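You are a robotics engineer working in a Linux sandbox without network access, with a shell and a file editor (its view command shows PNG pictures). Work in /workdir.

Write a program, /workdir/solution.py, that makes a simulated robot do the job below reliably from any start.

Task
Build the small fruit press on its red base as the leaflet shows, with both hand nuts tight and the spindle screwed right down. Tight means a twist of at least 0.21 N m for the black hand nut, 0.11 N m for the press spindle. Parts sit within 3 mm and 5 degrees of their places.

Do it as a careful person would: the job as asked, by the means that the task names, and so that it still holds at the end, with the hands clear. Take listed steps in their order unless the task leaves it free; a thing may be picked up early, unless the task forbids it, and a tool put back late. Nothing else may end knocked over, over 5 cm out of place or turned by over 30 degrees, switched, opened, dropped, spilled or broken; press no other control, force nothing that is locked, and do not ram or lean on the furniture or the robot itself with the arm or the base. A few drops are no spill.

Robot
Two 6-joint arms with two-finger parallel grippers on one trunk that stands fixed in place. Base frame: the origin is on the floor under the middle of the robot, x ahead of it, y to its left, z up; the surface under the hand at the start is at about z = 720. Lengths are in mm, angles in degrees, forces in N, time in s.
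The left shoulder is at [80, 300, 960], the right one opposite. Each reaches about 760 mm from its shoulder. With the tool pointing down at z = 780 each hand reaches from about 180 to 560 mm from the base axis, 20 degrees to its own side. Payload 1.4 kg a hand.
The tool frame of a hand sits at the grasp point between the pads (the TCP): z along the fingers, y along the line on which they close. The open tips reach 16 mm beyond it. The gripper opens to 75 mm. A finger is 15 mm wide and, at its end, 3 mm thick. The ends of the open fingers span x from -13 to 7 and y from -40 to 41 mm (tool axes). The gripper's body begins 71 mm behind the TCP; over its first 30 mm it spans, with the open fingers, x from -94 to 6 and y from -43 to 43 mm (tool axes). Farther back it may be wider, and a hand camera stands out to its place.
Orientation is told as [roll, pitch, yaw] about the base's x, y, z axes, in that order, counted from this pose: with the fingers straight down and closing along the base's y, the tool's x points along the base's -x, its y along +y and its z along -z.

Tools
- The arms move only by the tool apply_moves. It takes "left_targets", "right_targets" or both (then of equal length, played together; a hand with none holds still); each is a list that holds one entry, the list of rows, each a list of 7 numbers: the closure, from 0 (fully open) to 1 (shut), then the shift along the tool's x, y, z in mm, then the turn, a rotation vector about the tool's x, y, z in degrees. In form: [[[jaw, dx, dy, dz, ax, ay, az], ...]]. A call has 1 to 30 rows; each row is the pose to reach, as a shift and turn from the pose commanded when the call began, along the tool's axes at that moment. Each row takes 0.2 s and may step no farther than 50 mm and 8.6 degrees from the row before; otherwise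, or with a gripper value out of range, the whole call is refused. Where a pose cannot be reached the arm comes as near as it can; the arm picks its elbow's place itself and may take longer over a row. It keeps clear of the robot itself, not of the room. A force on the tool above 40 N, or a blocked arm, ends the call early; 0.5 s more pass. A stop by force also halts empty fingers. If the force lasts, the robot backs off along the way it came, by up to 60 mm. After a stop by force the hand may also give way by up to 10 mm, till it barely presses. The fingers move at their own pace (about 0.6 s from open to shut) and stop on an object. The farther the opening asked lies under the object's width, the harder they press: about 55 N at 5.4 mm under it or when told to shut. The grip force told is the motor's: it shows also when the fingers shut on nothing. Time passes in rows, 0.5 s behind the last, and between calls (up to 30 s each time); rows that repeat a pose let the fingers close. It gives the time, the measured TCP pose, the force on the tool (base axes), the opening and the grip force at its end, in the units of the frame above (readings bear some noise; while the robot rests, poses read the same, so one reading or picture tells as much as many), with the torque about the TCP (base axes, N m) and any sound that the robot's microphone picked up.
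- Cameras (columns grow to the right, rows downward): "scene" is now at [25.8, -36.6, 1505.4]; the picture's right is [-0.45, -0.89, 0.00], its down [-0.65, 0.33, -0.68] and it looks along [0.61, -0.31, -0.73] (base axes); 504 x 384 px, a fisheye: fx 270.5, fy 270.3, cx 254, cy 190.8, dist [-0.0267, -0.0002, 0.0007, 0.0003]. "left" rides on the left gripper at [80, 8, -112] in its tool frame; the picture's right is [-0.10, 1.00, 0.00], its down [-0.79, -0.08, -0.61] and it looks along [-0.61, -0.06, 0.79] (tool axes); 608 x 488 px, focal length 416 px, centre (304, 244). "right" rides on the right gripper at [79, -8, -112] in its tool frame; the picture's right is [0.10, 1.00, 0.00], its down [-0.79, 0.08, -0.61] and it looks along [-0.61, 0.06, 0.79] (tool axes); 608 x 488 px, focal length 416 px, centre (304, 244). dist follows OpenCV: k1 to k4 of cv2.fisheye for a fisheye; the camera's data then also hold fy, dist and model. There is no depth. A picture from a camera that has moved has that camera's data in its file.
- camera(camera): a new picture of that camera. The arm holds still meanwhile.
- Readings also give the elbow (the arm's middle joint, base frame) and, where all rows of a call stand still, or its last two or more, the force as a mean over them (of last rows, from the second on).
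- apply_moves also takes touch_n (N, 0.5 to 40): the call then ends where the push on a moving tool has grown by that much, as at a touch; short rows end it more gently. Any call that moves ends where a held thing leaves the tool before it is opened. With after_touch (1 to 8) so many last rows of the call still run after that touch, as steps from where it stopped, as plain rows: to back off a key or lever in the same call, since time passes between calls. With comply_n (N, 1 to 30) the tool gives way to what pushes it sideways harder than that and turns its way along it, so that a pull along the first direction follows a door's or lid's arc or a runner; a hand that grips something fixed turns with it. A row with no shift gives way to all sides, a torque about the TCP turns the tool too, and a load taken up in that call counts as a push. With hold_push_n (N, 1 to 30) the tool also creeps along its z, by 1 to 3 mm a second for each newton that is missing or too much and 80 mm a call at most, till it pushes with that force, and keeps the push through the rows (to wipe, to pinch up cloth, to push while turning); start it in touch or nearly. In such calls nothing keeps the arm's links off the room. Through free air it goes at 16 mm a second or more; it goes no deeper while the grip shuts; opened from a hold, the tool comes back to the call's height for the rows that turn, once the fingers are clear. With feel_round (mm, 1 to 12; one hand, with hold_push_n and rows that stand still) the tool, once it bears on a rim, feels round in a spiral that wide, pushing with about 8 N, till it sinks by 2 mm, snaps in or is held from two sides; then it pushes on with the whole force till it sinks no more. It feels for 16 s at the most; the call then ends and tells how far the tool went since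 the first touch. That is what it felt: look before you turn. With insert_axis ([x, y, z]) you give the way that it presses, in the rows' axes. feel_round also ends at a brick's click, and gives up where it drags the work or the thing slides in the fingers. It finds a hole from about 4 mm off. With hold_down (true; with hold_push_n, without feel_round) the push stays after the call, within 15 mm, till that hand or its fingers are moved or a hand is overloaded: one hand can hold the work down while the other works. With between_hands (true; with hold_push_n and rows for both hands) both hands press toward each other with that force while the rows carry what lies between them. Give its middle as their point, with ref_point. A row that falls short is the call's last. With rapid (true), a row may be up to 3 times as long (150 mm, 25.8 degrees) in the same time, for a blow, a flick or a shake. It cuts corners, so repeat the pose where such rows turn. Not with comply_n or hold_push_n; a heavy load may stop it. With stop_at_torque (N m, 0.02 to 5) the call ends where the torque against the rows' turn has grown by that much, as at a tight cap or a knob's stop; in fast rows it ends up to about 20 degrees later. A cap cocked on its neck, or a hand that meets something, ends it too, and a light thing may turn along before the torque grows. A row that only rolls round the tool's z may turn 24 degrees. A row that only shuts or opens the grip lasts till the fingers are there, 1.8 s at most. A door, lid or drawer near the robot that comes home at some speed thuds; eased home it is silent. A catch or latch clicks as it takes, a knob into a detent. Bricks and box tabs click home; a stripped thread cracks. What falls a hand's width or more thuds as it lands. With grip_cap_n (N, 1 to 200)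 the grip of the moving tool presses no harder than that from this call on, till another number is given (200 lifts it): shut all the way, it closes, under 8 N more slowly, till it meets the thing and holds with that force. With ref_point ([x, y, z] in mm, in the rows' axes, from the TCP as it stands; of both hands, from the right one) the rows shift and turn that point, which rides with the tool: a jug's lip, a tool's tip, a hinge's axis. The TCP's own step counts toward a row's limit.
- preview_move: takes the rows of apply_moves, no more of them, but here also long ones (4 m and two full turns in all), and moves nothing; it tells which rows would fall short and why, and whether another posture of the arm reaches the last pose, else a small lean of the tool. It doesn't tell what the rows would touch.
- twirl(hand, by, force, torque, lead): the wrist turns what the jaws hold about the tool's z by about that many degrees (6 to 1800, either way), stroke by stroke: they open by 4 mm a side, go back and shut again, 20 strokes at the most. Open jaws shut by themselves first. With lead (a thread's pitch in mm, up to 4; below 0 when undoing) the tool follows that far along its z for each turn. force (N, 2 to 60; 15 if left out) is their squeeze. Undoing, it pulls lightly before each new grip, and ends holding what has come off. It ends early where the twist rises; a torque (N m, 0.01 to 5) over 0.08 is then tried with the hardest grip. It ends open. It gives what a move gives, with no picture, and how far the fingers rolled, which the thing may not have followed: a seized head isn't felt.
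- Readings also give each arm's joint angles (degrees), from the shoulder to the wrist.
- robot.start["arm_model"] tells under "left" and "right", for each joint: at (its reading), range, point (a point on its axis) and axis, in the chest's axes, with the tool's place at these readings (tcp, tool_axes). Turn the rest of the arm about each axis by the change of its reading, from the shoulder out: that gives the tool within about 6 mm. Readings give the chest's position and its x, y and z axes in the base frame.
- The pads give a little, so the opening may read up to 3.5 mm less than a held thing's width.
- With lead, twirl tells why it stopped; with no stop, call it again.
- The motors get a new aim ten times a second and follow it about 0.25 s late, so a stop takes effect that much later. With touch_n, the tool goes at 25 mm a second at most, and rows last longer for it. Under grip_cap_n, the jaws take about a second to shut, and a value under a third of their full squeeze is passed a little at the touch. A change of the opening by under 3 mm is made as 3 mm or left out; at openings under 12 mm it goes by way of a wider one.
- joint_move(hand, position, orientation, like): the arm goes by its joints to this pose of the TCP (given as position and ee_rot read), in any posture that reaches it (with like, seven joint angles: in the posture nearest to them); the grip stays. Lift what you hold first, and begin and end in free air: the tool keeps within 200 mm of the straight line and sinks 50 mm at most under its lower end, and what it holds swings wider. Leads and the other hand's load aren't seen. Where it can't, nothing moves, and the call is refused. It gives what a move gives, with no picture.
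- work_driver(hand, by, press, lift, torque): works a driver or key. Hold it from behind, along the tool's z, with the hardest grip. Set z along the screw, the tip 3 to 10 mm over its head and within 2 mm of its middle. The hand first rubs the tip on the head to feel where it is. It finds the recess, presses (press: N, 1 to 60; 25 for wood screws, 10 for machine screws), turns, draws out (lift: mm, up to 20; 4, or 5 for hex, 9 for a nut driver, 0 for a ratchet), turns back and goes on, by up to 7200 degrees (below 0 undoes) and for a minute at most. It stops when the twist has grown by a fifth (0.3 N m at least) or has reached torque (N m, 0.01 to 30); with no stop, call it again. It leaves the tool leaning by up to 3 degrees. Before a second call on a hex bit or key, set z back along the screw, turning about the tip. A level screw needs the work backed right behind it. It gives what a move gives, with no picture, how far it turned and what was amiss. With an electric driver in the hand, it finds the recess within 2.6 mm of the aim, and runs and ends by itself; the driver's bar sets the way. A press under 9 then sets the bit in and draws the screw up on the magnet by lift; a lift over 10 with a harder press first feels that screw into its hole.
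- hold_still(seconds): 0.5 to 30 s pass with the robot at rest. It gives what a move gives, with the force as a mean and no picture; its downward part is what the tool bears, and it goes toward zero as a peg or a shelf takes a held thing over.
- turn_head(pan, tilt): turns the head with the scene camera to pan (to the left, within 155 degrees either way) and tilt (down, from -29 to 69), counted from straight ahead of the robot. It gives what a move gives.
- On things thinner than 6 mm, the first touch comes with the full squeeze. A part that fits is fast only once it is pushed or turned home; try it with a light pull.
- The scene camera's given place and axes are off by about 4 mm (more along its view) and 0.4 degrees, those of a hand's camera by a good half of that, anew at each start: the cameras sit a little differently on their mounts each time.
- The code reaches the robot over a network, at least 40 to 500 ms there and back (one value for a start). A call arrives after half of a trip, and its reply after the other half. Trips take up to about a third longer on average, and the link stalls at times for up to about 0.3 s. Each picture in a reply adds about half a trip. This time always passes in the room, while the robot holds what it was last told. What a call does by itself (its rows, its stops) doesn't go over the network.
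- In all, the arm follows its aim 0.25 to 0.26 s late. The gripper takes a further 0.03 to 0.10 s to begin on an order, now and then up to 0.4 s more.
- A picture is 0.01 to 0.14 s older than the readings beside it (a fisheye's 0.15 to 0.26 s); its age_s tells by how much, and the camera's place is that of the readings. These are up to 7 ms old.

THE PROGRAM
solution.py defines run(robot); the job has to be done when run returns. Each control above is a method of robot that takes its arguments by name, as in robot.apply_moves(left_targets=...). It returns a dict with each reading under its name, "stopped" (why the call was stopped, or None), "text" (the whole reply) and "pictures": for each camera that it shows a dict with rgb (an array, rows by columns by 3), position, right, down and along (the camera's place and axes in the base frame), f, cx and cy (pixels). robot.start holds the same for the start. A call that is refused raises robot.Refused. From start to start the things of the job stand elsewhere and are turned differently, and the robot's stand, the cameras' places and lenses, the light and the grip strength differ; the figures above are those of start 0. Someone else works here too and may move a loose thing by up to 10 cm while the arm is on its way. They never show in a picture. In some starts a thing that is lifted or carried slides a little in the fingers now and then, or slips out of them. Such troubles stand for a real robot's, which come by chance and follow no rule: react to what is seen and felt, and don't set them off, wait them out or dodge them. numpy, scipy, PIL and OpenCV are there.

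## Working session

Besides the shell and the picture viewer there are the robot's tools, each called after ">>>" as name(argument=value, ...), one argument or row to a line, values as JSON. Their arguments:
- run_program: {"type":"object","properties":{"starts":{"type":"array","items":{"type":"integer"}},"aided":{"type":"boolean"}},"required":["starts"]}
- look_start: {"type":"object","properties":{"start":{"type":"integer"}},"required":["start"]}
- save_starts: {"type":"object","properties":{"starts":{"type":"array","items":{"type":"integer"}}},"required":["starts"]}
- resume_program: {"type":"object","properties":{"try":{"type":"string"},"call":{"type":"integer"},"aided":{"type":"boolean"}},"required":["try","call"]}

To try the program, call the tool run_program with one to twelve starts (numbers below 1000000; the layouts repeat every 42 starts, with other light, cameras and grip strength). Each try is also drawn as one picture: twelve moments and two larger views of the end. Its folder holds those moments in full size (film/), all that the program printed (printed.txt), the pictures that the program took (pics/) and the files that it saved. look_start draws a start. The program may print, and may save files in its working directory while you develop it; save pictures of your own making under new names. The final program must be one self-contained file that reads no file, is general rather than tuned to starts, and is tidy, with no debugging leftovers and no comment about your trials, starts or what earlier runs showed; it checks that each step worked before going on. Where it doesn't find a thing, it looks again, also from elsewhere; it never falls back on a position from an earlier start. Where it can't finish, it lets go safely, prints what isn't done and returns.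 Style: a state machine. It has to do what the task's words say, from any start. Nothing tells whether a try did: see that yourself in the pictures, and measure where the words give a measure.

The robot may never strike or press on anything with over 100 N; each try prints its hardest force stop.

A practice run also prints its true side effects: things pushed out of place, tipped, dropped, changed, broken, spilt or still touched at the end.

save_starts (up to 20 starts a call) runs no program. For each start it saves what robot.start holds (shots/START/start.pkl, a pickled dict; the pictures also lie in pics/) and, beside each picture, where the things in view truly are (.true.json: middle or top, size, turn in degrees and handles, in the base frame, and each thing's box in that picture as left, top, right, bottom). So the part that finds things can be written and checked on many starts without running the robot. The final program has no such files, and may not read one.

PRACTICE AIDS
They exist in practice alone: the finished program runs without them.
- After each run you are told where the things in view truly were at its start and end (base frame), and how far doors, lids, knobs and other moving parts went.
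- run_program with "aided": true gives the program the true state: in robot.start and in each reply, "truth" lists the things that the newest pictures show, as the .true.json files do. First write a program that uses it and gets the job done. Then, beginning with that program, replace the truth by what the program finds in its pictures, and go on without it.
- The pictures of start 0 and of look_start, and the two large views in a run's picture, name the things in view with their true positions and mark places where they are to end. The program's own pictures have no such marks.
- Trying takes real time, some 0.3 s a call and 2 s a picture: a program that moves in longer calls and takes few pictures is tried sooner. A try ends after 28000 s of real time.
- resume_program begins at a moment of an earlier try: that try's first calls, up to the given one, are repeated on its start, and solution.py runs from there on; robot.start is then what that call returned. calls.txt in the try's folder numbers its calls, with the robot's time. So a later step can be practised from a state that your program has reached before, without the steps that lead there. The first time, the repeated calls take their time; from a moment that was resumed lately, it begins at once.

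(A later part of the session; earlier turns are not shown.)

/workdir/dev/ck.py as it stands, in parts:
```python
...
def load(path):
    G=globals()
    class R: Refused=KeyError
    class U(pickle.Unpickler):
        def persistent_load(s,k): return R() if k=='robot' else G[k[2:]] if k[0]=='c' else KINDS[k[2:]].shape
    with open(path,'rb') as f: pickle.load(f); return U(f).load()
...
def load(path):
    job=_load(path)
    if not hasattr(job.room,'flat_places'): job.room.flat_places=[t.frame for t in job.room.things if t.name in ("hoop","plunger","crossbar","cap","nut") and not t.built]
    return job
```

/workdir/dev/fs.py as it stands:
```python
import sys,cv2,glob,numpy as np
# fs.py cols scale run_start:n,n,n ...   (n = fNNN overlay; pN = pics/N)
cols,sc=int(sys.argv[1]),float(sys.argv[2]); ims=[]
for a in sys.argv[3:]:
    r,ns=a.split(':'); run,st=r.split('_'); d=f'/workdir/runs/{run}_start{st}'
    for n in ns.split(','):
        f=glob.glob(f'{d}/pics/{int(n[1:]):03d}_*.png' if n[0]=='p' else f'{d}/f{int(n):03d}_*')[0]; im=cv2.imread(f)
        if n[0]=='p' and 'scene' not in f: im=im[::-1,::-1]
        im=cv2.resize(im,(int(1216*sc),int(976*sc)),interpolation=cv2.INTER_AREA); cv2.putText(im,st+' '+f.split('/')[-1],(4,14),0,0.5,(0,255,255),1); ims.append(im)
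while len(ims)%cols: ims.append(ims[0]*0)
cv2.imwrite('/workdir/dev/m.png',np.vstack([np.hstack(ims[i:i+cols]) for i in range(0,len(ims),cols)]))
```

View /workdir/runs/044_start96/film.png

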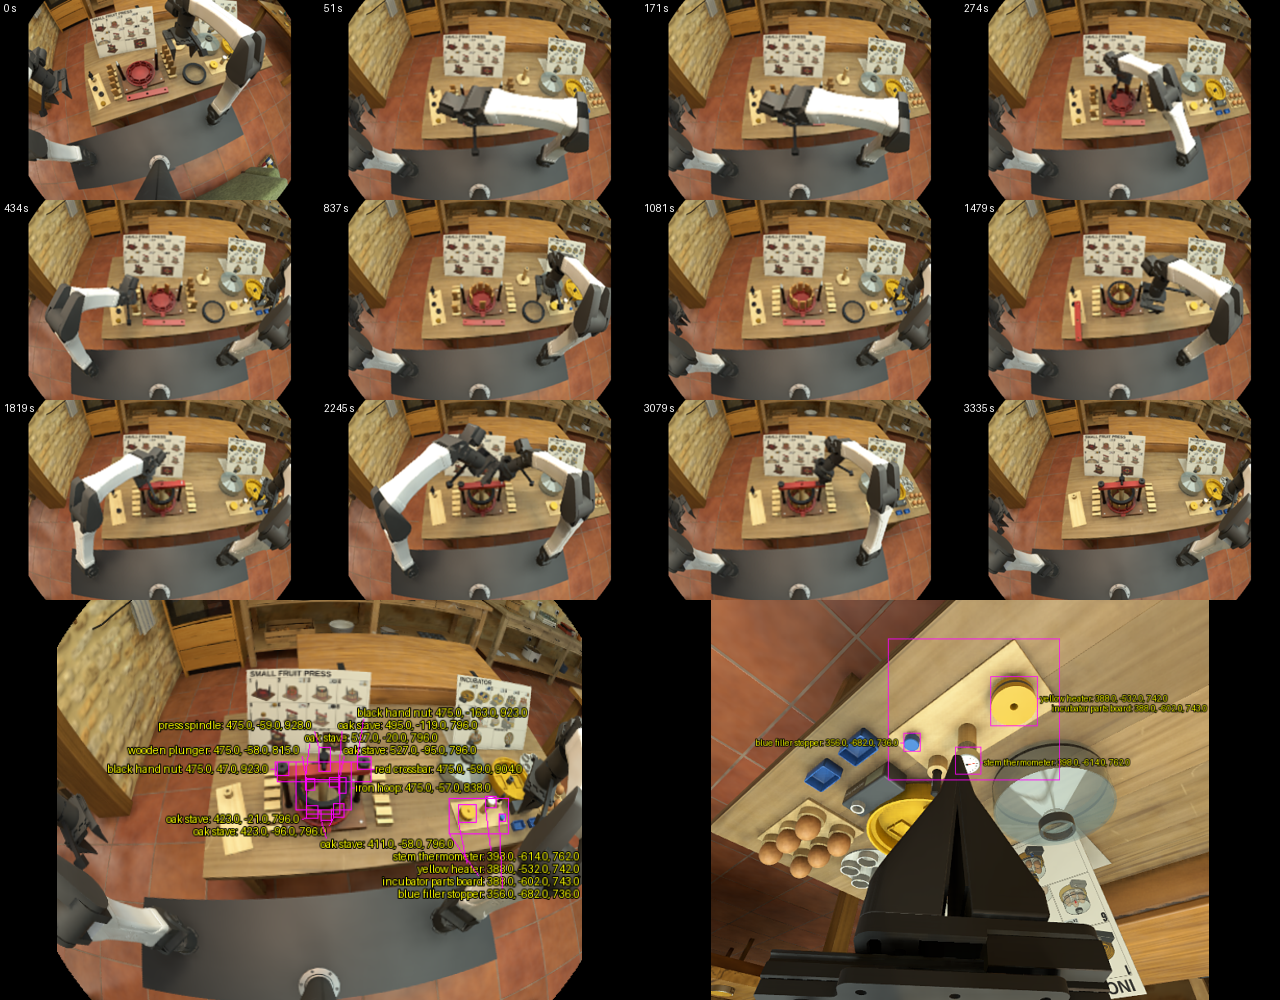

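```bash
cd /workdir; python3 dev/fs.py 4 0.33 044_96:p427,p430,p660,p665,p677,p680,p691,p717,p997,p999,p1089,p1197
```

```text
(no output)
```

>>> run_program(
  starts=[40,41,97],
)

```text
start 40: the program ran to its end; ended at 1949 s after 948 calls; force stops 0; side effects: none; picture: runs/045_start40/film.png
truly, at the start (base frame, mm): brass thrust cap middle [454.0, 239.0, 733.0], turned -88.0 degrees; oak stave middle [322.0, 146.0, 778.0], turned 0.0 degrees; oak stave middle [365.0, 146.0, 778.0], turned 0.0 degrees; iron hoop middle [427.0, -387.0, 730.0], turned -96.0 degrees; oak stave middle [408.0, 146.0, 778.0], turned 0.0 degrees; oak stave middle [451.0, 147.0, 778.0], turned 0.0 degrees; wooden plunger middle [615.0, -353.0, 789.0], turned -80.0 degrees; oak stave middle [430.0, -235.0, 778.0], turned -7.0 degrees; oak stave middle [472.0, -240.0, 778.0], turned -7.0 degrees; oak stave middle [494.0, 147.0, 778.0], turned 0.0 degrees; oak stave middle [515.0, -245.0, 778.0], turned -7.0 degrees; oak stave middle [558.0, -250.0, 778.0], turned -7.0 degrees; oak stave middle [387.0, -230.0, 778.0], turned -7.0 degrees; red crossbar middle [307.0, -83.0, 729.0], turned -84.0 degrees; black hand nut middle [515.0, 229.0, 736.0], turned -88.0 degrees; black hand nut middle [572.0, 255.0, 736.0], turned -88.0 degrees
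truly, at the end (base frame, mm): oak stave middle [424.0, -20.0, 796.0], turned -36.0 degrees; oak stave middle [528.0, -20.0, 796.0], turned 36.0 degrees; iron hoop middle [477.0, -57.0, 838.0], turned -53.0 degrees; oak stave middle [423.0, -95.0, 796.0], turned 36.0 degrees; wooden plunger middle [475.0, -58.0, 815.0], turned -39.0 degrees; oak stave middle [527.0, -95.0, 796.0], turned -36.0 degrees; oak stave middle [411.0, -58.0, 796.0], turned 0.0 degrees; oak stave middle [495.0, -119.0, 796.0], turned -72.0 degrees; red crossbar middle [475.0, -59.0, 904.0], turned -90.0 degrees; black hand nut middle [475.0, -163.0, 923.0], turned -159.0 degrees; black hand nut middle [475.0, 47.0, 923.0], turned -74.0 degrees; press spindle middle [475.0, -59.0, 928.0], turned -89.0 degrees; stem thermometer middle [398.0, -614.0, 762.0], turned -90.0 degrees; yellow heater middle [388.0, -532.0, 742.0], turned -90.0 degrees; incubator parts board middle [388.0, -602.0, 743.0], turned -90.0 degrees; blue filler stopper middle [356.0, -682.0, 736.0], turned -90.0 degrees
The press is built.

start 41: the program ran to its end; ended at 1657 s after 912 calls; force stops 0; side effects: none; picture: runs/045_start41/film.png
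truly, at the start (base frame, mm): brass thrust cap middle [438.0, 232.0, 733.0], turned -92.0 degrees; oak stave middle [375.0, 124.0, 778.0], turned -2.0 degrees; oak stave middle [418.0, 123.0, 778.0], turned -2.0 degrees; iron hoop middle [420.0, -380.0, 730.0], turned -97.0 degrees; oak stave middle [461.0, 122.0, 778.0], turned -2.0 degrees; oak stave middle [504.0, 121.0, 778.0], turned -2.0 degrees; wooden plunger middle [585.0, -379.0, 789.0], turned -91.0 degrees; oak stave middle [359.0, -250.0, 778.0], turned 0.0 degrees; oak stave middle [402.0, -251.0, 778.0], turned 0.0 degrees; oak stave middle [547.0, 120.0, 778.0], turned -2.0 degrees; oak stave middle [445.0, -251.0, 778.0], turned 0.0 degrees; oak stave middle [488.0, -251.0, 778.0], turned 0.0 degrees; oak stave middle [316.0, -250.0, 778.0], turned 0.0 degrees; red crossbar middle [320.0, -82.0, 729.0], turned -86.0 degrees; black hand nut middle [498.0, 218.0, 736.0], turned -92.0 degrees; black hand nut middle [557.0, 239.0, 736.0], turned -92.0 degrees
truly, at the end (base frame, mm): oak stave middle [527.0, -95.0, 796.0], turned -36.0 degrees; iron hoop middle [475.0, -57.0, 838.0], turned -53.0 degrees; oak stave middle [423.0, -96.0, 796.0], turned 36.0 degrees; oak stave middle [423.0, -21.0, 796.0], turned -36.0 degrees; wooden plunger middle [474.0, -58.0, 815.0], turned -49.0 degrees; oak stave middle [526.0, -20.0, 796.0], turned 36.0 degrees; oak stave middle [411.0, -58.0, 796.0], turned 0.0 degrees; oak stave middle [494.0, -119.0, 796.0], turned -72.0 degrees; red crossbar middle [474.0, -59.0, 904.0], turned -90.0 degrees; black hand nut middle [475.0, 47.0, 923.0], turned -73.0 degrees; black hand nut middle [475.0, -163.0, 923.0], turned 148.0 degrees; press spindle middle [474.0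, -59.0, 928.0], turned -89.0 degrees; stem thermometer middle [398.0, -614.0, 762.0], turned -90.0 degrees; yellow heater middle [388.0, -532.0, 742.0], turned -90.0 degrees; incubator parts board middle [388.0, -602.0, 743.0], turned -90.0 degrees; blue filler stopper middle [356.0, -682.0, 736.0], turned -90.0 degrees
The press is built.

start 97: the program ran to its end; ended at 1871 s after 876 calls; force stops 0; side effects: none; picture: runs/045_start97/film.png
truly, at the start (base frame, mm): brass thrust cap middle [368.0, 221.0, 733.0], turned -91.0 degrees; oak stave middle [389.0, 125.0, 778.0], turned -5.0 degrees; oak stave middle [431.0, 122.0, 778.0], turned -5.0 degrees; iron hoop middle [425.0, -367.0, 730.0], turned -98.0 degrees; oak stave middle [474.0, 118.0, 778.0], turned -5.0 degrees; oak stave middle [517.0, 114.0, 778.0], turned -5.0 degrees; wooden plunger middle [624.0, -369.0, 789.0], turned -69.0 degrees; oak stave middle [464.0, -228.0, 778.0], turned 0.0 degrees; oak stave middle [507.0, -228.0, 778.0], turned 0.0 degrees; oak stave middle [560.0, 110.0, 778.0], turned -5.0 degrees; oak stave middle [550.0, -227.0, 778.0], turned 0.0 degrees; oak stave middle [593.0, -227.0, 778.0], turned 0.0 degrees; oak stave middle [421.0, -228.0, 778.0], turned 0.0 degrees; red crossbar middle [310.0, 15.0, 729.0], turned -95.0 degrees; black hand nut middle [427.0, 207.0, 736.0], turned -91.0 degrees; black hand nut middle [486.0, 230.0, 736.0], turned -91.0 degrees
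truly, at the end (base frame, mm): oak stave middle [423.0, -95.0, 796.0], turned 37.0 degrees; iron hoop middle [474.0, -59.0, 838.0], turned -68.0 degrees; oak stave middle [423.0, -21.0, 796.0], turned -36.0 degrees; oak stave middle [495.0, -119.0, 796.0], turned -72.0 degrees; wooden plunger middle [475.0, -57.0, 815.0], turned -28.0 degrees; oak stave middle [526.0, -20.0, 796.0], turned 36.0 degrees; oak stave middle [411.0, -58.0, 796.0], turned 0.0 degrees; oak stave middle [527.0, -96.0, 796.0], turned -36.0 degrees; red crossbar middle [475.0, -59.0, 904.0], turned -90.0 degrees; black hand nut middle [475.0, 47.0, 923.0], turned -81.0 degrees; black hand nut middle [475.0, -163.0, 923.0], turned -85.0 degrees; press spindle middle [475.0, -59.0, 928.0], turned -92.0 degrees; stem thermometer middle [398.0, -614.0, 762.0], turned -90.0 degrees; yellow heater middle [388.0, -532.0, 742.0], turned -90.0 degrees; incubator parts board middle [388.0, -602.0, 743.0], turned -90.0 degrees; blue filler stopper middle [356.0, -682.0, 736.0], turned -90.0 degrees
The press is built.
```

View /workdir/dev/m.png

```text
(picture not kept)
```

```bash
cd /workdir && cmp solution.py dev/clean_043.py && cmp solution.py runs/045_start40/solution.py && echo unchanged && timeout 60 python3 - <<'EOF'
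import glob,json,re
for d in sorted(glob.glob('runs/044_start9*')+glob.glob('runs/045_start*')):
    P=sorted((int(p.rsplit('/',1)[1].split('_')[0]),p) for p in glob.glob(d+'/pics/*.json') if 'scene' not in p and '/000_' not in p)
    s=''
    for n,p in P:
        j=json.load(open(p)); high=j['position'][2]>1000 and j['along'][2]<-0.6
        s+=('R' if 'right' in p else 'L') if high else '.'
    hits=[(P[max(m.start()-2,0)][0],P[max(m.start()-1,0)][0],P[m.start()][0]) for m in re.finditer(r'[RL]{8,}',s) if P[m.start()][0]>100]
    print(d,hits)
EOF
```

```text
unchanged
runs/044_start90 []
runs/044_start91 []
runs/044_start92 []
runs/044_start93 []
runs/044_start94 [(596, 598, 607), (701, 704, 712)]
runs/044_start95 []
runs/044_start96 [(427, 430, 438), (680, 691, 702), (914, 937, 942)]
runs/045_start40 []
runs/045_start41 []
runs/045_start97 []
```

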